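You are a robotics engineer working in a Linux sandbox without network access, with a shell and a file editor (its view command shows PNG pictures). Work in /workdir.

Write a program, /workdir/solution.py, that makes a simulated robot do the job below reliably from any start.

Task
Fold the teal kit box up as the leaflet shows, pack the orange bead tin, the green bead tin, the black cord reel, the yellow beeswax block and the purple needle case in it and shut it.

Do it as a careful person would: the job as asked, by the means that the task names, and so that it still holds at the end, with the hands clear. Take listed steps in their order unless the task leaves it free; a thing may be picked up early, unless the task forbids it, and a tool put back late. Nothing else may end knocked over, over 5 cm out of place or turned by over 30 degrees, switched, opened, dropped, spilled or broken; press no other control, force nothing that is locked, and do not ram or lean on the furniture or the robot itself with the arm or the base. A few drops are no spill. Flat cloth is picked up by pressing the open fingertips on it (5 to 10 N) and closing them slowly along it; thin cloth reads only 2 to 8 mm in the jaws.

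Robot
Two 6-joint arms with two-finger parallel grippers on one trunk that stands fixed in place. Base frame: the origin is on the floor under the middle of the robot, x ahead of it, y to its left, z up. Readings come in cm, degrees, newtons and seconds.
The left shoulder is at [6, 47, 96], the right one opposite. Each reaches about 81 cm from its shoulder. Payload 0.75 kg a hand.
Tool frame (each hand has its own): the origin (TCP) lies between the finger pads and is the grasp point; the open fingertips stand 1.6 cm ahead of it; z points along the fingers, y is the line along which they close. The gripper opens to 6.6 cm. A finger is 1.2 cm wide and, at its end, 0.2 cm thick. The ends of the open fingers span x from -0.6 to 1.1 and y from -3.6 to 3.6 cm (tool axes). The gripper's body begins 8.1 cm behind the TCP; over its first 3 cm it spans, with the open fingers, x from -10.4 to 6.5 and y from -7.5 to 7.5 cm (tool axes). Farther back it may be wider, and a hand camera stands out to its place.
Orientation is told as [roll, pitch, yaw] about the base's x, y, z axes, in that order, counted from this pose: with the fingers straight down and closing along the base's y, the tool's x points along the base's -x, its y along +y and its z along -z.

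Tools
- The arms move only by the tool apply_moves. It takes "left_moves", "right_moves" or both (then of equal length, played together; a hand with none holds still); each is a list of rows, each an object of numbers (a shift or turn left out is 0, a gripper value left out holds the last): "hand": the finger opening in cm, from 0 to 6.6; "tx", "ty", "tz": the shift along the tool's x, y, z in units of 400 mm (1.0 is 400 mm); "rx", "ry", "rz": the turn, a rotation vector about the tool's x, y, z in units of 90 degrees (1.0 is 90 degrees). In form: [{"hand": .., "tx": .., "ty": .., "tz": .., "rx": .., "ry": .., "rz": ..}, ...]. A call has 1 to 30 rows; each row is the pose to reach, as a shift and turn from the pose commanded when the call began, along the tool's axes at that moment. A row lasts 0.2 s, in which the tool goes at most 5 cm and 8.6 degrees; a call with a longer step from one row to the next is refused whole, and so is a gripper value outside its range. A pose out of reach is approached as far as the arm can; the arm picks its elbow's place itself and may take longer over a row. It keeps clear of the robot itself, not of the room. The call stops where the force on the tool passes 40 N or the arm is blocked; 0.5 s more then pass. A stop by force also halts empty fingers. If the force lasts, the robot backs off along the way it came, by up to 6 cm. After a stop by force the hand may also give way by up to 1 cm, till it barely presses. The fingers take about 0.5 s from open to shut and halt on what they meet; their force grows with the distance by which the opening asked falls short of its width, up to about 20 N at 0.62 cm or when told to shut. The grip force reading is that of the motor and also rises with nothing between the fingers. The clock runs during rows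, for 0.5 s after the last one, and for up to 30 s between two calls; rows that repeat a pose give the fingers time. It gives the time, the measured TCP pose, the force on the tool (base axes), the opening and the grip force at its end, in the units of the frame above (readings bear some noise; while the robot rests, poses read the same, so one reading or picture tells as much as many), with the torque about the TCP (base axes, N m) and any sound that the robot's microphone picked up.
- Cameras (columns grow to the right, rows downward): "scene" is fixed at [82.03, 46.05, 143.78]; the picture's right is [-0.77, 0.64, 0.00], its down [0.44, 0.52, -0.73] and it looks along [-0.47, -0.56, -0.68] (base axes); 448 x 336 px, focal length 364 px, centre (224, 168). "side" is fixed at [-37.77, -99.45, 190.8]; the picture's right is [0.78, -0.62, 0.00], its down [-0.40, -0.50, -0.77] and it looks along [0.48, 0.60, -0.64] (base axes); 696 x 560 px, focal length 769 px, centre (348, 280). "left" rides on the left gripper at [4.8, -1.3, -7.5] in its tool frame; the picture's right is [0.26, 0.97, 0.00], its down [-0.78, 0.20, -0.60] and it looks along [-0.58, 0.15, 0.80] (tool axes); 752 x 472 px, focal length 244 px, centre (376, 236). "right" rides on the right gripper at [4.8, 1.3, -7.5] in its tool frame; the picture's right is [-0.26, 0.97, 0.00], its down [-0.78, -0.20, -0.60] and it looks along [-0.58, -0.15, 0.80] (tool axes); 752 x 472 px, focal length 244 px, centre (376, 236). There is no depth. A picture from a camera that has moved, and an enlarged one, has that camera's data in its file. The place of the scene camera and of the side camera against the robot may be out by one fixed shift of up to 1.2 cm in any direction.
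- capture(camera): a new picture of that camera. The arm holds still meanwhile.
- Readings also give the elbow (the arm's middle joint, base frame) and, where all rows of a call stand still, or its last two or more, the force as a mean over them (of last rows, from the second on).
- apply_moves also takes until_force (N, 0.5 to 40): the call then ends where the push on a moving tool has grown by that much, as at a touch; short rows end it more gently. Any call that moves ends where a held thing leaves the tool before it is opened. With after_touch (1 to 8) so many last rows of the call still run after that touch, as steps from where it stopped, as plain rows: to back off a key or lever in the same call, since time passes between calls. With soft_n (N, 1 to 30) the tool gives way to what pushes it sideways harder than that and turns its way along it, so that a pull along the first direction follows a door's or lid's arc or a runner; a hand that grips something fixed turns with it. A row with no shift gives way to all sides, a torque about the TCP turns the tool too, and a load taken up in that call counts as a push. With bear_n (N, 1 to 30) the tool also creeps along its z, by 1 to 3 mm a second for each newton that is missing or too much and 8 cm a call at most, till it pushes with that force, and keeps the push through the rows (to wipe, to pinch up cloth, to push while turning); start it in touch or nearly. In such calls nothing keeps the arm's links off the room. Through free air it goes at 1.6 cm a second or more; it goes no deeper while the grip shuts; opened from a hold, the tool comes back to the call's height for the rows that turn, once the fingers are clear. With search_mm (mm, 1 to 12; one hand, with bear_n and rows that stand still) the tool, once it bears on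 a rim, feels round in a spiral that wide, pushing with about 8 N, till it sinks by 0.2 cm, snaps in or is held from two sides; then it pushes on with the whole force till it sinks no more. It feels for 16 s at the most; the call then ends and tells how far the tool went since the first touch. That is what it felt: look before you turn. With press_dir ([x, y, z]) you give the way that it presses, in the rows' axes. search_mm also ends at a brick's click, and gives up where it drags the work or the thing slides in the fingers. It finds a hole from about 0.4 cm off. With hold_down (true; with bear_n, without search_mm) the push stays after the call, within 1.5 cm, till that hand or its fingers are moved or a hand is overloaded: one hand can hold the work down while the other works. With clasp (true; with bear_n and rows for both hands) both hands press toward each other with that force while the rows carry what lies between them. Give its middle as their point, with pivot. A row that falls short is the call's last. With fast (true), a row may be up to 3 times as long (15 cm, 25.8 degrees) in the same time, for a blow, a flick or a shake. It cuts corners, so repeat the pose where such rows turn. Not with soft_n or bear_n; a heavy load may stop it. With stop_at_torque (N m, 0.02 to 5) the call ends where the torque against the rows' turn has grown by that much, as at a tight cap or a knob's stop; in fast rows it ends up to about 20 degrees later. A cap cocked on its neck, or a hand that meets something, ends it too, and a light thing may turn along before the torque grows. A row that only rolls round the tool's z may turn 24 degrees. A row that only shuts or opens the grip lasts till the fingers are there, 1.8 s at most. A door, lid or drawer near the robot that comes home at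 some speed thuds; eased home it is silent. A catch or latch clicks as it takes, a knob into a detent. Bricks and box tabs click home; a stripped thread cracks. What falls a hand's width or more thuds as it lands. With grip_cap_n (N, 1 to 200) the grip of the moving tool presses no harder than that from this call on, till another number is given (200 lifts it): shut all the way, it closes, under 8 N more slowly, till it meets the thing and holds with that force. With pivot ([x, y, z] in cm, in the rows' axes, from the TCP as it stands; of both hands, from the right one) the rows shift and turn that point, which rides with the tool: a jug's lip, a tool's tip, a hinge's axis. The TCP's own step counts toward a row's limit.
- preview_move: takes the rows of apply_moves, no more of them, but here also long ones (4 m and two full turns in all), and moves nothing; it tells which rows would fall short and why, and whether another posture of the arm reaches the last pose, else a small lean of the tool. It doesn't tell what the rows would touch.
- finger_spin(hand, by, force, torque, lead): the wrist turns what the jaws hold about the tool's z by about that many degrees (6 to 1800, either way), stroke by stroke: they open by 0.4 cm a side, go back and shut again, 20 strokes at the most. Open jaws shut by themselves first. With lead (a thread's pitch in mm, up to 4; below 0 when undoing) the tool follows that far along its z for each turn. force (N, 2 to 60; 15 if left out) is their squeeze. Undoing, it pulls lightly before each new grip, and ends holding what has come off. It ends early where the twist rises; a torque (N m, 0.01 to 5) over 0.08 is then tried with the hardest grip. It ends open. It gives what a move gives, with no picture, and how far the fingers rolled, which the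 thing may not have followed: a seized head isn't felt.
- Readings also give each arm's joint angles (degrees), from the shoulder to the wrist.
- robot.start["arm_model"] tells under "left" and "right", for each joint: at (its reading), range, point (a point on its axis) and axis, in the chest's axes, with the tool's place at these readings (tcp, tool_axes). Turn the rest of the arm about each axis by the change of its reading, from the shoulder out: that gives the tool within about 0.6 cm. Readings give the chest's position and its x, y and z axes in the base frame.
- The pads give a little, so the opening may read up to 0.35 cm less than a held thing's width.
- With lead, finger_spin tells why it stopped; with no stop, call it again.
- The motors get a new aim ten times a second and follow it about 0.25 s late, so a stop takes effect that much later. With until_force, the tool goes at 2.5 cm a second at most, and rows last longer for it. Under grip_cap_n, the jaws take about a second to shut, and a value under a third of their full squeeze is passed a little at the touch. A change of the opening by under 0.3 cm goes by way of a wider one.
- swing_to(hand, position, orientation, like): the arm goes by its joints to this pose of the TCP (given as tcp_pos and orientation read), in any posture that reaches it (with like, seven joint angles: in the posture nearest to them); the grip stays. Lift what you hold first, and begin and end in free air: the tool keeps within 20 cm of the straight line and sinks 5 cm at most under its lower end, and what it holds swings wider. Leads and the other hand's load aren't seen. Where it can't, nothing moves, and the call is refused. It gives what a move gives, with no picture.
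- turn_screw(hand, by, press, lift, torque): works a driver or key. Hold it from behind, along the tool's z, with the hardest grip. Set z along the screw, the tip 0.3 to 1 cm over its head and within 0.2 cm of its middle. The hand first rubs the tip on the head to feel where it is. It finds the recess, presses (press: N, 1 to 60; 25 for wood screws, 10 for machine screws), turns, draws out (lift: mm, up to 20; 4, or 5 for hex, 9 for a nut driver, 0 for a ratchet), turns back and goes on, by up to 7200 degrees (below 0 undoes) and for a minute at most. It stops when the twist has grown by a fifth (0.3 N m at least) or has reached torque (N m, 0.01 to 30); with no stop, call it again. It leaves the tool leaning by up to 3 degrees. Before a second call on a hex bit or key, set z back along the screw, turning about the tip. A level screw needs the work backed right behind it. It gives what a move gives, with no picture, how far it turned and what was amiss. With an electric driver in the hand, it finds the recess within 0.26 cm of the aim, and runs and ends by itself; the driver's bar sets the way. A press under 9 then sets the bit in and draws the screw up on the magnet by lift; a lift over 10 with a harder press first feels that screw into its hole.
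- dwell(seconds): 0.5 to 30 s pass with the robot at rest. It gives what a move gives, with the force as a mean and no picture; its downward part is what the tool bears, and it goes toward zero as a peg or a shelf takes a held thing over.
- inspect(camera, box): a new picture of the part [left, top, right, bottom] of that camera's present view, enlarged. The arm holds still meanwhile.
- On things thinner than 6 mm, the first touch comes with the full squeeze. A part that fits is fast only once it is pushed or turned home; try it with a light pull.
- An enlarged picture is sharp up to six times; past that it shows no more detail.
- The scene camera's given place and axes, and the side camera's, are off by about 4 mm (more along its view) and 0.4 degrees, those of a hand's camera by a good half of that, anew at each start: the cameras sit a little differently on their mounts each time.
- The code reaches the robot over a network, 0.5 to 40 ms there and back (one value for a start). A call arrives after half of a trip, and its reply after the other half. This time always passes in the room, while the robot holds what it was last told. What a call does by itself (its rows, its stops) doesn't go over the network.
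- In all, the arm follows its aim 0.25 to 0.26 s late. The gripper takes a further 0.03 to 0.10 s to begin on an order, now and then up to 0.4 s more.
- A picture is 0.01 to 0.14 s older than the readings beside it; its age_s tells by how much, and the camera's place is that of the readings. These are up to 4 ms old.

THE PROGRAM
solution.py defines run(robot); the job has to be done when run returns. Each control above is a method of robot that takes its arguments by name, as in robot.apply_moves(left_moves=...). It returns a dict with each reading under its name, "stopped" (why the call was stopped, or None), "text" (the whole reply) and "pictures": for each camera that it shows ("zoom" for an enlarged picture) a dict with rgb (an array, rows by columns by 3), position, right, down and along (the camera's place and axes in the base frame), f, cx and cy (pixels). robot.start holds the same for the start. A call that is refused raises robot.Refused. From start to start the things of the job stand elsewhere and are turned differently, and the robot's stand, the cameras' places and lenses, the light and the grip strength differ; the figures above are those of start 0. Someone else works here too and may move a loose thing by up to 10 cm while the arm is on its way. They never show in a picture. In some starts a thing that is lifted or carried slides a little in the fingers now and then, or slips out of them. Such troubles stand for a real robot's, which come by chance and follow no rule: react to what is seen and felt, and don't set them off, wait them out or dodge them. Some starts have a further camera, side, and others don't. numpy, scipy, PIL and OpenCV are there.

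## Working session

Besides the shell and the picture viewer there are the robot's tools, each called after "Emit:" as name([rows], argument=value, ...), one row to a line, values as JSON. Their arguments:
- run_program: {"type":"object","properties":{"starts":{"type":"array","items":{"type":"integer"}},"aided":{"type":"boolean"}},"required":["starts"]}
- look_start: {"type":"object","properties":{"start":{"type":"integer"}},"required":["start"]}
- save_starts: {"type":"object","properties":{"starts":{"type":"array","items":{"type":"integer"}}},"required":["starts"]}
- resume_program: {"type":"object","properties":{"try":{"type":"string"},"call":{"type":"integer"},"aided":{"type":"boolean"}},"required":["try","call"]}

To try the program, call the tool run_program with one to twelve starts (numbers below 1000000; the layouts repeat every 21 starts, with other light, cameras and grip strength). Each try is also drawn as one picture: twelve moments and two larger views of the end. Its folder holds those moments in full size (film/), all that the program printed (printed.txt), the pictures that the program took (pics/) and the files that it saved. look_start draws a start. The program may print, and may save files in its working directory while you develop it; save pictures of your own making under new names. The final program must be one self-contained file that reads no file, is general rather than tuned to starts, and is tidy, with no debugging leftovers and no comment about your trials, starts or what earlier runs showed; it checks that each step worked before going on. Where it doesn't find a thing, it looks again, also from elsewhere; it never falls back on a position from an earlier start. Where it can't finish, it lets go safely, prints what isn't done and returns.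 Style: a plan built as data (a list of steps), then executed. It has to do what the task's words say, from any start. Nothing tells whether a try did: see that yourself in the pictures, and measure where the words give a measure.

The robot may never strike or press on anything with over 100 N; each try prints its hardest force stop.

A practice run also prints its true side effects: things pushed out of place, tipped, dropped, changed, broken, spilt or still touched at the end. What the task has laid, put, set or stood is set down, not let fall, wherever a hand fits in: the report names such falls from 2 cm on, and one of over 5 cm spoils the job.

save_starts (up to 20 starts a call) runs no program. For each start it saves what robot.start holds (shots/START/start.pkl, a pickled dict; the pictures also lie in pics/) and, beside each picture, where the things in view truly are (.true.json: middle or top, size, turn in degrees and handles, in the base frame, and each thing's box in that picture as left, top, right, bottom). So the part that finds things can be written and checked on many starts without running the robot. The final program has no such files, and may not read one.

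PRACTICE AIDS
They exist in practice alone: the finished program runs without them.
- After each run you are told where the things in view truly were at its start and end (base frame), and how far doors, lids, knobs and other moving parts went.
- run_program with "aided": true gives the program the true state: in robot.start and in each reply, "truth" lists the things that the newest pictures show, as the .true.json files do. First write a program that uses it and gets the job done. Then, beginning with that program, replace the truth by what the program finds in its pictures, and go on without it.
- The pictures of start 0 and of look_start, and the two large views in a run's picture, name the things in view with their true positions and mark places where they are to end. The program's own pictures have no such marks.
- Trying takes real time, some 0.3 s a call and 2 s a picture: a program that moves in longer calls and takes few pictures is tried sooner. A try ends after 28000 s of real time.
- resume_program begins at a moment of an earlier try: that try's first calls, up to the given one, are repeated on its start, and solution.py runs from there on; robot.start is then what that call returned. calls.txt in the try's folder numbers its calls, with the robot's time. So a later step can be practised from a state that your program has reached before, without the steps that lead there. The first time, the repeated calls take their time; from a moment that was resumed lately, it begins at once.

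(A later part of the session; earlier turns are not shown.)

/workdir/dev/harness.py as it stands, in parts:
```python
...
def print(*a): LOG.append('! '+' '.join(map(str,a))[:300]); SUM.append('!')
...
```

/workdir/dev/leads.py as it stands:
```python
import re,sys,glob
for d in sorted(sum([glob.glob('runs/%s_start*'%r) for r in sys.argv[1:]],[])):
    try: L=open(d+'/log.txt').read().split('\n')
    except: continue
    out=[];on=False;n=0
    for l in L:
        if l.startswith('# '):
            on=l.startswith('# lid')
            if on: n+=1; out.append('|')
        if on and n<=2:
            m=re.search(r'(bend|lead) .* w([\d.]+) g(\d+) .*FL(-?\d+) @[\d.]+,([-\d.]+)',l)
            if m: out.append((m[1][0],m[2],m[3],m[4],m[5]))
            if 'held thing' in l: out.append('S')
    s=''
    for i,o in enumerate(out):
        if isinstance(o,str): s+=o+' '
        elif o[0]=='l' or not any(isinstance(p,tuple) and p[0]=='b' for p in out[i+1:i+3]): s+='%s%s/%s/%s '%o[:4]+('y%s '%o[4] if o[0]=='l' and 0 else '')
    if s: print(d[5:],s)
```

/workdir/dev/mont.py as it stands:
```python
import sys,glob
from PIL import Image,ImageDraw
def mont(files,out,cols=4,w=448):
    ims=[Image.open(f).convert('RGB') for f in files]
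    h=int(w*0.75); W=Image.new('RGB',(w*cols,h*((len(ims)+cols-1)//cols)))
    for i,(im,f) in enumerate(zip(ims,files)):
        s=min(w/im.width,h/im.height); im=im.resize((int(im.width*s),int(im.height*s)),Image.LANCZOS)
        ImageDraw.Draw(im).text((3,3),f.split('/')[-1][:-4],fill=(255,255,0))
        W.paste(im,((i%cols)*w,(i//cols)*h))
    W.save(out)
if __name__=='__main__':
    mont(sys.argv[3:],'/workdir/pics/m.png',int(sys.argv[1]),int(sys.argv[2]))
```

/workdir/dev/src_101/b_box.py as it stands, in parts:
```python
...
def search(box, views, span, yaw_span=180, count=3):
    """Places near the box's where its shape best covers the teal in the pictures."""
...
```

View /workdir/pics/m.png

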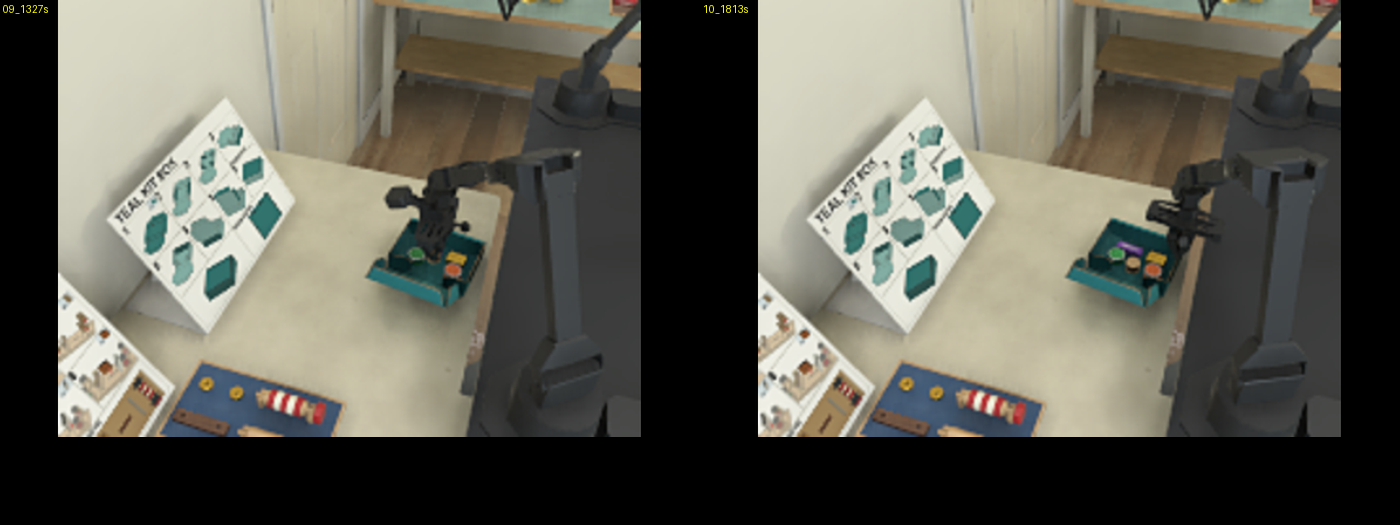

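```bash
cd /workdir && python3 dev/mont.py 2 752 runs/101_start50/r755.png runs/101_start46/r953.png runs/101_start50/r749.png runs/101_start46/r861.png; for s in 35 38 43 47 49 50 51 52; do grep -E ' lead (158|168)' runs/101_start$s/log.txt | head -2| cut -c1-130; done
```

```text
  896 lead 158 [[-10.58,6.48],[-8.43,7.92]] w2.59 g3 F3/-4 | BW32 LID68 FL117 @35.5,13.8,-11 t0
  898 lead 168 [[-10.74,4.65],[-8.9,6.41]] w2.55 g2 F4/-4 | BW32 LID77 FL116 @35.5,13.9,-12 t0
  761 lead 158 [[-10.14,6.76],[-8.5,7.87]] w1.98 g4 F3/-3 | BW39 LID67 FL135 @34.4,13.6,-9 t0
  763 lead 168 [[-10.36,4.96],[-8.94,6.34]] w1.98 g4 F3/-3 | BW39 LID77 FL134 @34.4,13.6,-9 t0
  818 lead 158 [[-10.43,6.52],[-8.38,7.88]] w2.46 g3 F2/-3 | BW40 LID67 FL124 @35.2,14.3,-2 t0
  820 lead 168 [[-10.57,4.86],[-8.79,6.55]] w2.46 g2 F2/-3 | BW40 LID76 FL122 @35.2,14.4,-2 t0
  867 lead 158 [[-10.45,6.64],[-8.42,8.0]] w2.45 g3 F3/-4 | BW38 LID67 FL128 @38.4,15.6,-12 t0
  869 lead 168 [[-10.64,4.89],[-8.86,6.57]] w2.45 g3 F4/-4 | BW38 LID76 FL127 @38.4,15.7,-12 t0
  824 lead 158 [[-10.44,6.9],[-8.68,8.08]] w2.12 g3 F3/-3 | BW38 LID67 FL135 @39.0,15.6,-10 t0
  826 lead 168 [[-10.41,4.87],[-8.88,6.34]] w2.12 g3 F2/-3 | BW38 LID79 FL134 @38.9,15.9,-10 t0
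  753 lead 158 [[-10.43,6.54],[-8.36,7.96]] w2.51 g3 F2/-3 | BW34 LID66 FL131 @33.6,15.7,-2 t0
  755 lead 168 [[-10.3,5.06],[-9.05,6.28]] w1.74 g13 F5/-3 | BW34 LID77 FL157 @33.7,15.7,-1 t0
  776 lead 158 [[-10.46,6.53],[-8.39,7.92]] w2.50 g3 F3/-4 | BW36 LID67 FL126 @33.3,12.7,3 t0
  778 lead 168 [[-10.71,4.73],[-8.89,6.44]] w2.50 g4 F4/-2 | BW36 LID76 FL125 @33.3,12.7,3 t0
  737 lead 158 [[-10.54,6.52],[-8.4,7.97]] w2.59 g4 F2/-4 | BW38 LID66 FL126 @33.1,13.0,-7 t0
  739 lead 168 [[-10.76,4.73],[-8.88,6.51]] w2.59 g3 F3/-4 | BW38 LID76 FL126 @33.1,13.0,-7 t0
```

View /workdir/pics/m.png

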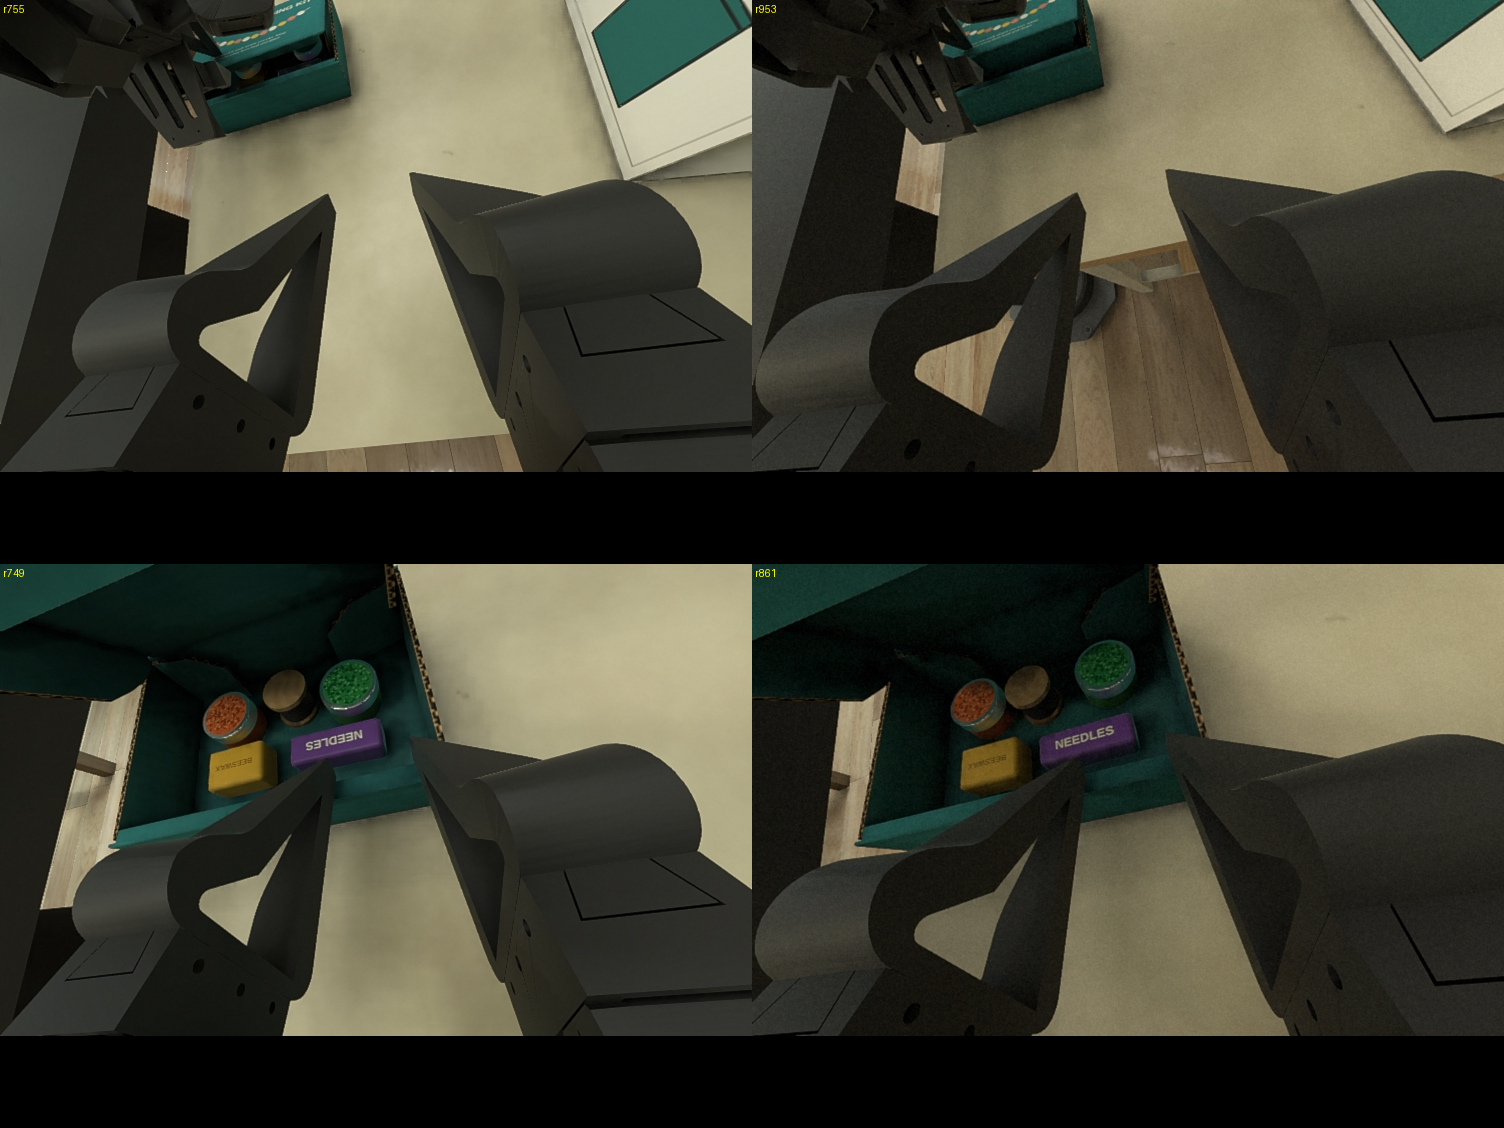

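```bash
cd /workdir && cat > dev/second.py <<'EOF'
import re,glob,sys
for f in sorted(sum((glob.glob(f'runs/{r}_start*/log.txt') for r in sys.argv[1:]),[])):
    t=open(f).read(); parts=re.split(r'^# ',t,flags=re.M)
    for i,p in enumerate(parts):
        if not p.startswith('lid') or ' over ' not in p: continue
        est=re.findall(r'= est .*?(BW\d+)( LID-?\d+)? (FL\d+)',''.join(parts[:i+1]).split(' over ')[0] if 0 else ''.join(parts[:i])+p.split(' over ')[0])[-1]
        def g(k,n=0):
            m=re.findall(rf' {k} .*? w([\d.]+) g(\d+) F(-?\d+)\S* \| BW(\d+) LID(-?\d+) FL(\d+)',p)
            return '%s/%s w%s'%(m[n][4],m[n][5],m[n][0][:3]) if m else '-'
        if int((est[1] or ' LID0')[4:])>8: print(f[5:-8],''.join(est),'| hold',g('hold')[:5],'over',g('over')[:5],'bend',g('bend',-1),'gent',g('gentle'),'126',g('lead 126'),'144',g('lead 144'),'168',g('lead 168'),'OK' if re.search(r'= tru.*LID9',p) else '')
EOF
python3 dev/second.py 100 101
```

```text
100_start27 BW33 LID33FL50 | hold 32/51 over 44/52 bend 68/96 w2.4 gent 68/96 w2.4 126 74/99 w2.0 144 86/91 w1.6 168 - 
100_start27 BW25 LID45FL42 | hold 36/50 over 46/50 bend 70/114 w2.7 gent 70/120 w2.4 126 77/116 w2.4 144 85/114 w2.4 168 98/108 w2.4 
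100_start27 BW31 LID45FL48 | hold 44/48 over 52/49 bend 84/88 w2.4 gent 89/88 w1.4 126 95/68 w0.0 144 - 168 - 
100_start33 BW36 LID34FL49 | hold 30/51 over 41/51 bend 65/112 w2.4 gent 66/112 w2.4 126 70/132 w1.4 144 - 168 - 
100_start33 BW35 LID30FL50 | hold 28/52 over 41/52 bend 60/111 w2.4 gent 60/111 w2.4 126 70/104 w2.2 144 76/100 w2.2 168 95/90 w1.3 
100_start33 BW33 LID42FL48 | hold 41/49 over 49/49 bend 74/110 w2.4 gent 74/110 w2.4 126 79/103 w2.4 144 87/103 w2.4 168 100/93 w1.9 
100_start33 BW32 LID46FL48 | hold 45/49 over 52/49 bend 78/108 w2.4 gent 78/108 w2.4 126 89/108 w1.5 144 - 168 - 
100_start33 BW29 LID46FL47 | hold 43/49 over 52/49 bend 77/106 w2.4 gent 79/113 w2.0 126 87/100 w1.9 144 98/95 w1.9 168 - 
100_start35 BW38 LID37FL48 | hold 36/49 over 45/49 bend 72/99 w2.4 gent 72/99 w2.4 126 75/100 w1.8 144 85/68 w0.0 168 - 
100_start35 BW36 LID44FL44 | hold 38/49 over 46/49 bend 76/106 w2.4 gent 76/106 w2.4 126 78/103 w1.7 144 - 168 - 
100_start35 BW57 LID17FL51 | hold 39/49 over 50/49 bend 61/75 w2.4 gent 66/77 w1.6 126 74/67 w0.0 144 - 168 - 
100_start35 BW40 LID40FL48 | hold 38/49 over 47/49 bend 74/98 w2.4 gent 74/98 w2.4 126 77/96 w1.8 144 84/70 w0.0 168 - 
100_start35 BW33 LID42FL48 | hold 38/49 over 46/49 bend 76/102 w2.4 gent 76/107 w2.0 126 80/99 w1.5 144 - 168 - 
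100_start36 BW36 LID15FL60 | hold 13/60 over 20/60 bend 24/130 w2.1 gent 25/130 w2.1 126 34/131 w2.1 144 55/131 w2.1 168 - 
100_start36 BW37 LID30FL54 | hold 28/56 over 37/56 bend 46/137 w2.1 gent 46/137 w2.1 126 54/134 w2.1 144 57/132 w2.1 168 80/131 w2.1 OK
100_start37 BW37 LID31FL50 | hold 28/52 over 37/52 bend 51/116 w2.4 gent 52/116 w2.4 126 65/109 w2.4 144 64/96 w3.7 168 - 
100_start37 BW35 LID29FL50 | hold 27/51 over 37/52 bend 58/109 w2.4 gent 59/110 w2.4 126 66/108 w2.4 144 64/82 w4.3 168 - 
100_start37 BW36 LID29FL51 | hold 27/51 over 37/52 bend 54/112 w2.4 gent 54/112 w2.4 126 64/107 w2.4 144 65/142 w1.3 168 - 
100_start37 BW35 LID30FL54 | hold 27/55 over 36/55 bend 52/116 w2.4 gent 53/117 w2.4 126 64/111 w2.4 144 64/136 w1.6 168 - 
100_start37 BW35 LID29FL53 | hold 27/54 over 37/54 bend 49/123 w2.4 gent 50/123 w2.4 126 60/116 w2.4 144 65/123 w2.0 168 83/121 w2.0 OK
100_start43 BW33 LID36FL50 | hold 32/51 over 43/52 bend 69/106 w2.4 gent 69/106 w2.4 126 76/106 w1.9 144 90/88 w1.5 168 - 
100_start43 BW32 LID41FL50 | hold 40/50 over 48/50 bend 75/99 w2.4 gent 75/99 w2.4 126 81/101 w2.0 144 91/92 w1.7 168 - 
100_start43 BW42 LID51FL62 | hold 51/64 over 54/64 bend 81/107 w2.4 gent 81/107 w2.4 126 83/110 w2.0 144 92/91 w1.5 168 - 
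100_start43 BW35 LID41FL50 | hold 41/50 over 49/50 bend 75/96 w2.4 gent 79/100 w1.9 126 88/95 w1.3 144 - 168 - 
100_start43 BW30 LID42FL49 | hold 41/50 over 50/50 bend 77/99 w2.4 gent 78/99 w2.4 126 84/104 w1.8 144 93/92 w1.7 168 - 
100_start44 BW31 LID12FL52 | hold 11/53 over 22/53 bend 26/123 w2.2 gent 26/123 w2.2 126 38/117 w2.2 144 59/115 w2.2 168 - 
100_start44 BW32 LID35FL51 | hold 33/52 over 43/52 bend 70/105 w2.4 gent 71/105 w2.4 126 72/100 w2.4 144 80/92 w2.4 168 - 
100_start44 BW31 LID45FL48 | hold 42/50 over 50/50 bend 91/95 w1.5 gent 90/91 w2.2 126 97/75 w1.0 144 - 168 - 
100_start44 BW18 LID49FL48 | hold 47/48 over 59/48 bend 93/93 w2.4 gent 94/97 w2.0 126 104/90 w1.6 144 - 168 - 
100_start44 BW13 LID48FL48 | hold 46/48 over 62/48 bend 93/95 w2.4 gent 94/95 w2.4 126 103/95 w1.9 144 114/88 w1.6 168 - 
100_start44 BW12 LID52FL46 | hold 51/46 over 67/46 bend 98/96 w2.4 gent 98/98 w2.4 126 106/91 w2.0 144 125/65 w0.0 168 - 
100_start45 BW37 LID38FL48 | hold 35/50 over 43/50 bend 73/94 w2.4 gent 73/94 w2.4 126 76/93 w1.8 144 95/66 w0.0 168 - 
100_start45 BW35 LID46FL47 | hold 43/49 over 48/49 bend 80/92 w2.4 gent 80/92 w2.4 126 89/86 w1.4 144 - 168 - 
100_start45 BW29 LID43FL47 | hold 41/48 over 50/48 bend 83/91 w2.4 gent 83/92 w2.1 126 92/88 w1.6 144 - 168 - 
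100_start45 BW24 LID45FL47 | hold 42/48 over 53/48 bend 85/90 w2.4 gent 86/91 w2.1 126 96/65 w0.0 144 - 168 - 
100_start45 BW24 LID48FL47 | hold 45/48 over 56/48 bend 86/91 w2.4 gent 87/94 w2.0 126 102/65 w0.0 144 - 168 - 
101_start46 BW46 LID28FL61 | hold 25/63 over 34/63 bend 48/124 w2.2 gent 46/135 w2.0 126 48/130 w2.0 144 56/122 w1.9 168 81/117 w1.9 OK
101_start50 BW46 LID39FL60 | hold 35/64 over 42/64 bend 58/130 w2.2 gent 59/132 w2.2 126 65/116 w2.2 144 64/82 w4.8 168 - 
101_start50 BW43 LID37FL63 | hold 36/64 over 42/64 bend 61/122 w2.3 gent 62/125 w2.2 126 65/119 w1.9 144 64/82 w4.3 168 - 
101_start50 BW49 LID47FL22 | hold 46/82 over 48/82 bend 65/130 w2.4 gent 65/130 w2.5 126 66/115 w2.4 144 64/82 w5.6 168 - 
101_start50 BW50 LID47FL5 | hold 46/79 over 48/79 bend 65/132 w2.4 gent 65/130 w2.4 126 66/112 w2.4 144 64/82 w5.0 168 - 
```

```bash
cd /workdir && sed -n '859,870p' runs/101_start46/calls.txt | tr '\n' ';'; python3 - <<'EOF'
import re,glob
n=0
for f in sorted(glob.glob('runs/09[3-9]_start*/log.txt')+glob.glob('runs/10*_start*/log.txt')):
    parts=re.split(r'^# ',open(f).read(),flags=re.M); first=True
    for p in parts:
        if p.startswith('lid') and ' over ' in p:
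            n+=first
            L=p.split('\n')
            for i,l in enumerate(L):
                if 'held thing' in l and first: print(f[5:-8],'\n',L[i-1][:110],'\n',l[:70],'\n',L[i+1][:110])
            first=False
print(n)
EOF
grep -h -c "held thing" runs/101_*/log.txt | tr '\n' ' '; grep -h "held thing" runs/101_*/log.txt | head -2
```

```text
859 1441.0 s apply_moves;860 1441.9 s apply_moves;861 1441.9 s capture;862 1444.0 s apply_moves;863 1445.7 s apply_moves;864 1446.6 s apply_moves;865 1447.5 s apply_moves;866 1448.2 s apply_moves;867 1449.1 s apply_moves;868 1450.6 s apply_moves;869 1451.7 s apply_moves;870 1453.5 s apply_moves;094_start0 
   739 bend [[-2.98,15.35],[-0.46,13.92]] w2.90 g3 F7/20 | BW40 LID8 FL110 @33.5,19.6,-1 t0 
   STOP stopped in row 4 (left hand): the held thing left the tool; the 
   744 bend [[-2.65,15.14],[-0.5,13.82]] w2.52 g3 F4/22 | BW40 LID8 FL118 @33.7,19.9,-1 t0
094_start15 
   816 lead 144 [[-9.83,9.15],[-7.5,9.99]] w2.48 g4 F7/17 | BW29 LID65 FL110 @34.4,15.7,0 t0 
   STOP stopped in row 8 (left hand): the held thing left the tool; the 
   820 lead 158 [[-10.57,6.96],[-8.56,8.29]] w2.41 g0 F-1/0 | BW29 LID74 FL73 @34.5,17.4,0 t0
094_start17 
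   775 bend [[-0.25,14.33],[1.85,13.04]] w2.46 g4 F5/20 | BW31 LID46 FL113 @37.7,16.3,-11 t0 
   STOP stopped in row 7 (left hand): the held thing left the tool; the 
   781 lead 126 [[-7.28,12.08],[-4.82,12.15]] w2.46 g1 F3/21 | BW31 LID65 FL72 @38.1,16.8,-10 t0
094_start5 
   837 lead 144 [[-9.31,8.99],[-7.04,9.83]] w2.42 g4 F0/19 | BW38 LID52 FL134 @34.0,15.6,0 t0 
   STOP stopped in row 4 (left hand): the held thing left the tool; the 
   842 lead 158 [[-10.8,6.99],[-8.72,8.36]] w2.50 g2 F4/-3 | BW38 LID65 FL130 @34.1,15.0,0 t0
095_start17 
   831 bend [[-2.59,15.0],[-0.3,13.6]] w2.69 g1 F5/20 | BW40 LID8 FL119 @33.9,16.3,0 t0 
   STOP stopped in row 2 (left hand): the held thing left the tool; the 
   837 lead 126 [[-7.61,11.9],[-5.35,11.97]] w2.26 g4 F2/17 | BW40 LID33 FL133 @33.9,15.9,0 t0
095_start17 
   838 lead 144 [[-9.75,9.21],[-7.14,10.14]] w2.77 g2 F2/17 | BW40 LID50 FL125 @33.9,15.9,0 t0 
   STOP stopped in row 1 (left hand): the held thing left the tool; the 
   842 lead 158 [[-10.64,6.65],[-8.59,8.01]] w2.46 g2 F1/-0 | BW40 LID66 FL129 @33.9,15.9,0 t0
095_start17 
   842 lead 158 [[-10.64,6.65],[-8.59,8.01]] w2.46 g2 F1/-0 | BW40 LID66 FL129 @33.9,15.9,0 t0 
   STOP stopped in row 5 (left hand): the held thing left the tool; the 
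   846 lead 168 [[-10.7,4.89],[-8.89,6.61]] w2.50 g3 F4/-0 | BW40 LID78 FL123 @33.9,16.1,-1 t0
095_start24 
   722 bend [[-2.52,15.0],[-0.47,13.74]] w2.41 g2 F6/18 | BW38 LID8 FL121 @33.5,16.1,0 t0 
   STOP stopped in row 1 (left hand): the held thing left the tool; the 
   728 lead 126 [[-7.93,12.22],[-5.49,12.28]] w2.44 g2 F4/19 | BW38 LID33 FL119 @33.5,15.8,-1 t0
095_start29 
   792 lead 144 [[-9.46,9.01],[-6.89,9.94]] w2.73 g3 F2/18 | BW40 LID49 FL131 @33.5,15.8,0 t0 
   STOP stopped in row 2 (left hand): the held thing left the tool; the 
   797 lead 158 [[-10.73,6.78],[-8.45,8.28]] w2.73 g2 F2/-3 | BW40 LID63 FL140 @33.7,14.4,1 t0
095_start34 
   1114 bend [[-2.47,15.07],[-0.4,13.81]] w2.42 g2 F5/19 | BW41 LID8 FL118 @33.8,13.0,-10 t0 
   STOP stopped in row 1 (left hand): the held thing left the tool; the 
   1120 lead 126 [[-7.78,12.06],[-5.34,12.13]] w2.44 g2 F4/16 | BW41 LID35 FL115 @33.8,13.0,-10 t0
095_start35 
   867 bend [[-2.76,15.01],[-0.5,13.74]] w2.59 g3 F2/18 | BW38 LID9 FL117 @33.7,15.3,-2 t0 
   STOP stopped in row 4 (left hand): the held thing left the tool; the 
   872 bend [[-2.74,15.2],[-0.39,13.76]] w2.76 g2 F2/21 | BW38 LID7 FL113 @33.7,15.3,-2 t0
098_start27 
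   880 gentle [[0.61,13.4],[2.71,12.12]] w2.46 g2 F6/19 | BW25 LID72 FL94 @35.8,9.6,-20 t0 
   STOP stopped in row 6 (left hand): the held thing left the tool; the 
   886 lead 126 [[-5.48,11.79],[-4.0,11.83]] w1.48 g1 F3/26 | BW25 LID83 FL72 @35.9,9.8,-20 t0
100_start27 
   838 lead 158 [[-10.3,6.51],[-8.24,7.9]] w2.48 g3 F4/-4 | BW37 LID69 FL129 @35.8,12.3,-11 t0 
   STOP stopped in row 2 (left hand): the held thing left the tool; the 
   STOP stopped in row 2 (left hand): the held thing left the tool; the commanded pose is now the measured one
100_start27 
   STOP stopped in row 2 (left hand): the held thing left the tool; the commanded pose is now the measured one 
   STOP stopped in row 2 (left hand): the held thing left the tool; the 
   STOP stopped in row 2 (left hand): the held thing left the tool; the commanded pose is now the measured one
100_start27 
   STOP stopped in row 2 (left hand): the held thing left the tool; the commanded pose is now the measured one 
   STOP stopped in row 2 (left hand): the held thing left the tool; the 
   842 spoil [[-10.0,6.88],[-8.53,7.89]] w1.78 g4 F-0/-0 | BW37 LID66 FL146 @35.8,12.2,-11 t0
100_start33 
   801 lead 158 [[-10.26,6.68],[-8.22,8.03]] w2.45 g2 F2/-3 | BW37 LID70 FL131 @34.4,15.5,-1 t0 
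   STOP stopped in row 2 (left hand): the held thing left the tool; the 
   STOP stopped in row 2 (left hand): the held thing left the tool; the commanded pose is now the measured one
100_start33 
   STOP stopped in row 2 (left hand): the held thing left the tool; the commanded pose is now the measured one 
   STOP stopped in row 2 (left hand): the held thing left the tool; the 
   804 spoil [[-10.03,7.01],[-8.66,7.93]] w1.65 g9 F0/-0 | BW37 LID67 FL155 @34.5,15.2,-1 t0
100_start35 
   821 lead 158 [[-10.31,6.52],[-8.22,7.93]] w2.52 g3 F3/-3 | BW39 LID66 FL126 @33.5,15.4,-1 t0 
   STOP stopped in row 3 (left hand): the held thing left the tool; the 
   823 spoil [[-10.02,7.32],[-8.83,8.13]] w1.44 g18 F2/-0 | BW39 LID64 FL159 @33.6,14.6,0 t0
100_start37 
   754 lead 158 [[-10.38,6.46],[-8.33,7.85]] w2.48 g3 F3/-4 | BW39 LID70 FL129 @39.7,14.8,-12 t0 
   STOP stopped in row 2 (left hand): the held thing left the tool; the 
   756 spoil [[-10.1,6.73],[-8.61,7.75]] w1.81 g5 F-1/1 | BW39 LID68 FL146 @39.7,14.7,-12 t0
100_start42 
   736 lead 158 [[-10.21,6.59],[-8.11,8.0]] w2.53 g3 F2/-4 | BW38 LID66 FL126 @35.4,13.5,-9 t0 
   STOP stopped in row 1 (left hand): the held thing left the tool; the 
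   738 spoil [[-10.05,6.98],[-8.61,7.96]] w1.75 g4 F-0/-0 | BW38 LID67 FL144 @35.4,13.2,-9 t0
100_start42 
   738 spoil [[-10.05,6.98],[-8.61,7.96]] w1.75 g4 F-0/-0 | BW38 LID67 FL144 @35.4,13.2,-9 t0 
   STOP stopped in row 5 (left hand): the held thing left the tool; the 
   743 lead 168 [[-10.68,5.2],[-9.08,6.72]] w2.21 g3 F2/-0 | BW38 LID78 FL127 @35.4,13.2,-9 t0
100_start43 
   791 lead 158 [[-10.28,6.6],[-8.24,7.97]] w2.46 g3 F3/-4 | BW40 LID66 FL130 @36.1,15.2,-2 t0 
   STOP stopped in row 2 (left hand): the held thing left the tool; the 
   STOP stopped in row 2 (left hand): the held thing left the tool; the commanded pose is now the measured one
100_start43 
   STOP stopped in row 2 (left hand): the held thing left the tool; the commanded pose is now the measured one 
   STOP stopped in row 2 (left hand): the held thing left the tool; the 
   794 spoil [[-10.0,6.93],[-8.53,7.93]] w1.78 g3 F-2/-1 | BW40 LID66 FL147 @36.1,14.8,-2 t0
100_start44 
   826 bend [[-1.53,14.89],[0.89,13.51]] w2.78 g4 F2/18 | BW32 LID26 FL117 @32.7,15.7,-7 t0 
   STOP stopped in row 4 (left hand): the held thing left the tool; the 
   831 bend [[-1.24,14.87],[0.69,13.68]] w2.26 g3 F4/21 | BW32 LID26 FL123 @32.8,15.9,-8 t0
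100_start44 
   839 lead 158 [[-10.37,6.57],[-8.54,7.81]] w2.21 g1 F2/-4 | BW32 LID75 FL99 @32.7,16.4,-8 t0 
   STOP stopped in row 1 (left hand): the held thing left the tool; the 
   841 spoil [[-10.2,6.66],[-8.73,7.65]] w1.77 g1 F3/-0 | BW32 LID77 FL81 @32.8,16.8,-9 t0
100_start45 
   763 bend [[-2.76,15.21],[-0.36,13.87]] w2.75 g2 F2/21 | BW40 LID8 FL113 @35.6,8.2,-40 t0 
   STOP stopped in row 1 (left hand): the held thing left the tool; the 
   768 bend [[-2.35,15.5],[-0.28,14.25]] w2.42 g1 F3/27 | BW40 LID8 FL109 @35.7,8.4,-39 t0
100_start45 
   776 lead 158 [[-10.19,6.56],[-8.18,7.91]] w2.42 g2 F2/-4 | BW40 LID74 FL96 @36.2,9.1,-41 t0 
   STOP stopped in row 1 (left hand): the held thing left the tool; the 
   778 spoil [[-10.04,6.77],[-8.58,7.75]] w1.76 g0 F2/1 | BW40 LID76 FL78 @36.6,9.5,-41 t0
101_start46 
   861 lead 126 [[-7.56,11.5],[-5.36,11.58]] w2.20 g4 F0/19 | BW37 LID36 FL134 @32.1,13.1,-9 t0 
   STOP stopped in row 2 (left hand): the held thing left the tool; the 
   867 lead 144 [[-10.16,9.26],[-8.05,9.99]] w2.23 g2 F0/22 | BW37 LID56 FL107 @32.1,13.0,-10 t0
45
7 5 5 8 6 6 5 10 8 9   STOP stopped in row 27 (left hand): the held thing left the tool; the commanded pose is now the measured one
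  STOP stopped in row 13 (left hand): the held thing left the tool; the commanded pose is now the measured one
```

```bash
cd /workdir && for r in 097 098; do for d in runs/${r}_start*; do echo -n "$d: "; tail -1 $d/printed.txt | grep -oE '(BW[0-9]+ yellow|BW[0-9]+ !).*' | sed -E 's/(yellow|purple|orange|green|black)[+-] //g' | cut -c1-110; echo; done; done | grep -v '^$'; python3 dev/leads.py 098; python3 dev/leads.py 100 | cut -c1-130; sed -n 1,60p src/a_core.py | grep -nE "JOINT_|GRIP_STEP"
```

```text
runs/097_start17: 
runs/097_start29: BW0 ! BW1 ! LID-2 TROUBLE the lid doesn't stay as it should | calls 148 t 225 real 223 cpu 31
runs/097_start35: BW1 ! BW1 ! LID-3 TROUBLE the lid doesn't stay as it should | calls 169 t 243 real 233 cpu 24
runs/097_start9: 
runs/098_start21: BW40 LID91 | calls 891 t 1595 real 1597 cpu 62
runs/098_start22: BW38 ! LID92 | calls 844 t 1400 real 1443 cpu 53
runs/098_start25: BW37 LID91 | calls 885 t 1538 real 1576 cpu 61
runs/098_start27: BW23 ! ! LID49 ! LID66 ! LID67 ! LID67 ! LID82 LID82 TROUBLE the lid doesn't stay as it should | calls 1126 t 
runs/098_start28: BW40 LID91 | calls 806 t 1447 real 1488 cpu 45
runs/098_start29: BW38 ! LID91 | calls 959 t 1643 real 1713 cpu 61
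runs/098_start30: BW35 LID89 | calls 855 t 1439 real 1553 cpu 51
runs/098_start31: BW39 LID90 | calls 747 t 1268 real 1384 cpu 43
runs/098_start32: BW37 ! ! ! LID91 | calls 866 t 1424 real 1465 cpu 59
runs/098_start33: 
runs/098_start35: BW41 ! LID38 LID57 ! LID59 ! LID56 ! LID59 LID59 TROUBLE the lid doesn't stay as it should | calls 1135 t 1803
098_start21 | b2.29/4/133 l2.26/3/137 l2.26/3/136 l2.26/4/136 l2.26/4/135 
098_start22 | b2.68/1/114 l2.73/2/125 l2.75/2/124 l2.75/2/123 l2.75/4/122 
098_start25 | b2.46/2/118 l2.48/2/126 l2.51/3/126 l2.53/3/125 l2.53/3/124 
098_start27 | b2.46/2/94 S l1.48/1/72 | b2.40/2/102 l1.98/2/94 S l0.00/21/62 | | | | 
098_start28 | b2.42/2/128 l2.45/2/134 l2.47/3/133 l2.47/3/132 l2.47/3/131 
098_start29 | b2.43/2/122 l2.46/3/129 l2.46/2/129 l2.48/3/129 l2.48/3/128 
098_start30 | b2.48/2/121 l2.47/2/129 l2.48/2/128 l2.48/3/128 l2.48/3/128 
098_start31 | b2.30/2/123 l2.30/3/132 l2.30/2/132 l2.34/2/131 l2.34/3/131 
098_start32 | b2.24/2/134 l2.13/3/139 l2.13/3/138 l2.13/2/138 l2.13/3/138 
098_start35 | b2.34/2/126 l2.42/3/128 l2.38/3/128 l1.61/8/146 | b2.34/3/138 l2.31/2/125 l2.31/2/120 l2.27/2/117 l2.27/2/114 | | | | 
100_start27 | b2.42/1/117 l2.44/2/129 l2.46/2/129 l2.48/3/129 S S S l2.26/3/133 | | | | | 
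100_start33 | b2.40/2/126 l2.42/2/131 l2.45/3/131 l2.45/2/131 S S l2.25/3/139 | b2.42/2/112 l1.48/7/132 | | | | 
100_start35 | b2.45/2/126 l2.48/2/129 l2.48/2/128 l2.52/3/126 S l2.10/2/139 | b2.42/1/99 l1.82/2/100 S l0.00/2/68 | | | | 
100_start36 | b2.19/2/130 l1.73/3/146 | b2.19/3/130 l2.13/2/131 l2.16/3/131 l2.16/3/130 S | 
100_start37 | b2.44/2/120 l2.44/2/130 l2.44/3/130 l2.48/3/129 S | b2.41/2/116 l2.41/2/109 l3.74/7/96 | | | | 
100_start42 | b2.59/3/122 l2.53/3/128 l2.53/3/127 l2.53/3/126 S S l2.21/3/127 
100_start43 | b2.43/2/120 l2.46/3/131 l2.46/2/131 l2.46/3/130 S S l2.27/3/135 | b2.46/1/106 l1.97/3/106 l1.54/1/88 S | | | | 
100_start44 | S b2.26/3/123 l2.26/3/117 l2.26/3/115 l2.21/1/99 S | b2.44/1/105 l2.44/2/100 l2.42/1/92 S l0.00/7/67 | | | | 
100_start45 | S b2.42/1/109 l2.44/2/109 l2.43/2/109 l2.42/2/96 S l2.22/2/70 | b2.40/1/94 l1.81/2/93 S l0.00/14/66 | | | | 
```

```bash
cd /workdir && ls runs/100_start35 | grep -vE 'pkl|^r[0-9]' ; ls dev/*.py | tr '\n' ' '; grep -l spoil dev/* runs/100_start35/* 2>/dev/null; grep -h -B8 -A3 "spoil" $(grep -l spoil dev/*.py runs/100_start35/*.py 2>/dev/null | head -1) </dev/null; for s in 35 38 43 47 49 50 51 52; do n=$(grep -E ' lead 168' runs/101_start$s/log.txt | head -1 | awk '{print $1}'); sed -n "$((n-5)),$((n))p" runs/101_start$s/calls.txt | awk '{if(p)printf "%.1f ",$2-p; p=$2}'; echo; done;  n=$(grep -E ' lead 168' runs/098_start35/log.txt | head -1 | awk '{print $1}'); sed -n "$((n-5)),$((n))p" runs/098_start35/calls.txt | awk '{if(p)printf "%.1f ",$2-p; p=$2}'; grep -E -m12 ' (lead|gentle|home|pressed|hold) .*LID' runs/098_start35/log.txt | cut -c1-130; grep -n "def between" -A16 src/a_core.py
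```

```text
calls.txt
film
film.png
log.txt
map.png
pics
printed.txt
solution.py
dev/ckmap.py dev/e1.py dev/e10.py dev/e11.py dev/e12.py dev/e13.py dev/e14.py dev/e15.py dev/e16.py dev/e17.py dev/e18.py dev/e19.py dev/e2.py dev/e20.py dev/e21.py dev/e22.py dev/e23.py dev/e24.py dev/e25.py dev/e26.py dev/e27.py dev/e28.py dev/e29.py dev/e3.py dev/e30.py dev/e31.py dev/e32.py dev/e33.py dev/e34.py dev/e35.py dev/e36.py dev/e37.py dev/e38.py dev/e39.py dev/e4.py dev/e40.py dev/e41.py dev/e42.py dev/e43.py dev/e44.py dev/e45.py dev/e46.py dev/e47.py dev/e48.py dev/e49.py dev/e5.py dev/e50.py dev/e51.py dev/e52.py dev/e6.py dev/e7.py dev/e8.py dev/e9.py dev/ed.py dev/extra.py dev/extra_std.py dev/feas.py dev/feas2.py dev/feasmap.py dev/fit1.py dev/fit2.py dev/fit3.py dev/fit4.py dev/fit5.py dev/fit6.py dev/grid.py dev/harness.py dev/kin.py dev/leads.py dev/lib0.py dev/lidlog.py dev/maps.py dev/mont.py dev/mot0.py dev/mot1.py dev/off.py dev/p2.py dev/prim.py dev/rect.py dev/second.py dev/show.py dev/smoke.py dev/smoke2.py dev/t1.py dev/t11.py dev/t16.py dev/t2.py dev/t23.py dev/t3.py dev/t4.py dev/t5.py dev/t7.py dev/tv.py dev/x1.py runs/100_start35/log.txt
runs/100_start35/solution.py
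    if v[0] in('over','pressed') or v[0]=='lead' and v[1] in(126,168):
        r=s.robot.capture(camera='right'); cv2.imwrite('r%d.png'%s.robot.n,r['pictures']['right']['rgb'][::,::,::-1])
    if v[0]=='swept':
        v=(*v,_true(s.robot,['left side','right side']).split('@')[0])
    _n2(s,*v)
Job.note=_note2
_lead=Shut.lead
def _lead2(self,job,section,first,last):
    if last==168 and not getattr(self,'spoilt',0):
        self.spoilt=1; job.left.move(job.left.way.opened(1.7),hold=3,grip_cap_n=200); job.note('spoil',section.tips(job.left))
        if int(job.robot.t)%2: raise Trouble('spoilt')
        job.left.move(job.left.way.opened(2.2),hold=2)
    _lead(self,job,section,first,last)
Shut.lead=_lead2
2.1 1.0 0.9 2.1 0.0 
2.3 2.2 0.9 2.1 0.0 
2.3 2.1 1.0 2.1 0.0 
2.3 2.2 0.9 2.1 0.0 
2.2 0.9 0.9 2.2 0.0 
2.3 2.2 0.9 2.6 0.0 
2.1 2.3 2.2 2.1 0.0 
2.4 2.2 0.9 2.2 0.0 
2.3 2.1 2.2 0.9 0.0   666 hold [-0.25,-0.05,-0.03] 26.20 w3.46 g0 F26/1 | BW0 LID0 FL62 @33.5,3.6,-31 t0
  838 hold [-0.16,0.1,0.01] 18.40 w3.50 g0 F18/-2 | BW40 LID-0 FL50 @33.7,15.8,-1 t0
  858 gentle [[-2.15,14.84],[-0.14,13.64]] w2.34 g2 F6/18 | BW40 LID8 FL126 @33.7,15.8,-1 t0
  861 lead 126 [[-7.56,11.77],[-5.14,11.86]] w2.42 g3 F3/17 | BW40 LID34 FL128 @33.7,15.8,-1 t0
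  862 lead 144 [[-9.47,9.07],[-7.24,9.89]] w2.38 g3 F2/19 | BW40 LID52 FL128 @33.7,15.8,-1 t0
  864 lead 158 [[-9.97,6.79],[-8.63,7.68]] w1.61 g8 F3/-4 | BW40 LID68 FL146 @33.6,15.8,-1 t0
  883 hold [-0.08,-0.06,-0.14] 20.70 w3.46 g0 F21/3 | BW49 LID36 FL81 @33.4,15.1,2 t0
  903 gentle [[0.3,13.23],[2.27,12.03]] w2.31 g3 F3/19 | BW49 LID44 FL138 @33.4,15.2,2 t0
  906 lead 126 [[-6.47,11.61],[-4.16,11.71]] w2.31 g2 F0/19 | BW49 LID51 FL125 @33.4,15.2,3 t0
  907 lead 144 [[-9.35,9.07],[-7.18,9.86]] w2.31 g2 F2/20 | BW49 LID57 FL120 @33.4,15.2,3 t0
  909 lead 158 [[-10.47,6.74],[-8.57,7.99]] w2.27 g2 F2/-4 | BW49 LID68 FL117 @33.4,15.2,3 t0
  912 lead 168 [[-10.56,4.83],[-8.92,6.4]] w2.27 g2 F3/-4 | BW49 LID79 FL114 @33.4,15.3,2 t0
162:def between(first, last, step, angle):
163-    """Evenly spaced waypoints that lead from one to another."""
164-    start = first.tcp + first.rot @ last.tip
165-    spin = turn_between(first.rot, last.rot)
166-    count = int(np.ceil(max(norm(last.point - start) / step, norm(spin) / angle,
167-                            norm(last.force - first.force) / 6, 0.5)))
168-    return [Way(start + (last.point - start) * t, first.rot @ turn(spin * t), last.tip, last.grip,
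169-                first.force + (last.force - first.force) * t)
170-            for t in np.arange(1, count + 1) / count]
171-
172-
173-class Arm:
174-    """One arm, driven in true coordinates: zero errors, sag, friction and give are allowed for."""
175-
176-    def __init__(self, robot, side):
177-        self.robot, self.side, self.reply = robot, side, robot.start
178-        self.signs = np.array([-1, 1, 1, -1, 1, -1]) if side == 'left' else np.ones(6)
```

```bash
cd /workdir && for r in 092 093 094 095 096 098; do d=$(ls -d runs/${r}_start* | head -1); echo "== $r $(grep -cE 'GENTLE' $d/solution.py)"; python3 dev/leads.py $r | cut -d'|' -f1,2 | while read l; do n=$(echo $l | cut -d' ' -f1); echo "$l $(tail -1 runs/$n/printed.txt | grep -oE '(!|LID[0-9-]+) (! )*(LID[0-9-]+ )?' | tail -n +1 | tr -d '\n' | grep -oE '(! )?LID.*' | cut -c1-30)"; done | cut -c1-130; done; d=$(ls -d runs/095_start* | head -1); grep -A24 "def bend_flap" $d/solution.py | tail -14
```

```text
== 092 0
092_start17 | b4.41/21/97 S S S l3.35/20/119 S l2.61/9/94 ! LID12 LID57 ! LID56 ! LID56 
092_start23 | b2.38/4/129 l2.48/3/134 l2.48/4/128 l2.48/2/127 l2.45/2/127 ! LID90 
092_start26 | b2.43/2/124 l2.45/3/129 l2.49/3/128 l2.49/4/127 l2.49/4/126 ! LID99 
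092_start4 | b2.38/1/117 l2.41/2/129 l2.41/2/130 S l2.43/2/129 S S S S l2.43/3/118 ! LID91 
092_start9 | b2.73/2/120 l2.25/4/132 l2.79/2/126 l2.19/4/135 l2.76/2/120 ! LID105 LID85 LID92 
== 093 0
== 094 0
094_start0 | S b2.52/3/118 l2.48/3/117 l2.52/3/116 l2.52/3/112 l2.48/3/105 LID91 
094_start1 | b2.42/2/125 l2.46/2/131 l2.48/3/131 l2.47/4/131 l2.47/2/131 ! LID93 
094_start15 | b2.72/1/118 l2.41/2/113 l2.48/4/110 S l2.41/0/73 ! LID42 ! LID41 ! LID41 ! LID4
094_start16 | b2.45/1/120 l2.47/2/129 l2.50/2/129 l2.52/3/128 l2.50/4/128 ! LID93 
094_start17 | b2.46/4/113 S l2.46/1/72 ! LID35 ! LID49 ! LID67 LID67 
094_start2 | b2.46/2/119 l2.50/4/126 l2.48/3/126 l2.50/3/124 l2.50/4/122 ! LID91 
094_start5 | b2.26/4/130 l2.34/4/136 l2.42/4/134 S l2.50/2/130 l2.54/3/129 ! LID84 LID89 
094_start6 | b2.16/4/132 l2.39/5/131 l2.13/4/134 l2.44/3/130 l2.44/3/129 ! LID88 
094_start7 | b2.43/1/120 l2.46/2/128 l2.50/3/127 l2.50/3/127 l2.50/3/126 ! LID91 
== 095 0
095_start11 | b2.48/2/118 l2.48/2/130 l2.50/3/129 l2.50/2/129 l2.52/3/128 ! LID91 
095_start15 | b2.45/2/124 l2.41/2/131 l2.45/3/131 l2.45/2/130 l2.45/3/130 ! LID119 
095_start17 | b2.69/1/119 S l2.26/4/133 l2.77/2/125 S l2.46/2/129 S l2.50/3/123 ! LID90 
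095_start24 | b2.41/2/121 S l2.44/2/119 l2.46/3/118 l2.46/3/118 l2.46/2/118 ! LID98 
095_start29 | b2.73/1/121 l2.21/4/140 l2.73/3/131 S l2.73/2/140 l1.92/16/158 ! LID42 LID57 LID58 LID58 ! LI
095_start34 | b2.42/2/118 S l2.44/2/115 l2.46/2/113 l2.45/2/110 l2.44/2/106 ! LID91 
095_start35 | S b2.76/2/113 l2.48/2/120 l2.73/1/119 l2.17/2/100 l2.80/8/88 ! LID55 ! LID56 ! LID56 ! LID5
095_start39 | b2.40/1/114 l2.44/2/120 l2.42/2/120 l2.46/2/117 l2.46/4/116 LID91 
== 096 0
== 098 2
098_start21 | b2.29/4/133 l2.26/3/137 l2.26/3/136 l2.26/4/136 l2.26/4/135 ! LID91 
098_start22 | b2.68/1/114 l2.73/2/125 l2.75/2/124 l2.75/2/123 l2.75/4/122 ! LID92 
098_start25 | b2.46/2/118 l2.48/2/126 l2.51/3/126 l2.53/3/125 l2.53/3/124 ! LID91 
098_start27 | b2.46/2/94 S l1.48/1/72 ! LID49 ! LID66 ! LID67 ! LID6
098_start28 | b2.42/2/128 l2.45/2/134 l2.47/3/133 l2.47/3/132 l2.47/3/131 LID91 
098_start29 | b2.43/2/122 l2.46/3/129 l2.46/2/129 l2.48/3/129 l2.48/3/128 ! LID91 
098_start30 | b2.48/2/121 l2.47/2/129 l2.48/2/128 l2.48/3/128 l2.48/3/128 LID89 
098_start31 | b2.30/2/123 l2.30/3/132 l2.30/2/132 l2.34/2/131 l2.34/3/131 ! LID90 
098_start32 | b2.24/2/134 l2.13/3/139 l2.13/3/138 l2.13/2/138 l2.13/3/138 ! LID91 
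098_start35 | b2.34/2/126 l2.42/3/128 l2.38/3/128 l1.61/8/146 ! LID38 LID57 ! LID59 ! LID56 
        for part in np.array_split(np.arange(len(ways)), 6):
            arm.settle(*[ways[i].opened(grips[i]) for i in part], within=0.25, tries=1)
            job.note('bend', section.tips(arm))
            if arm.squeeze > 10:
                raise Trouble("the flap's edge is caught on a finger")

    def lead(self, job, section, first, last):
        arm = job.left
        arm.settle(*[self.pinch(section, angle).opened(None) for angle in np.linspace(first, last, 7)], within=0.25, tries=1)
        job.note('lead', last, section.tips(arm))
        if not 0.8 < arm.squeeze < 12 or norm(arm.where(arm.way.tip).point - arm.way.point) > 1:
            raise Trouble("the lid doesn't follow the fingers")

    @staticmethod
```

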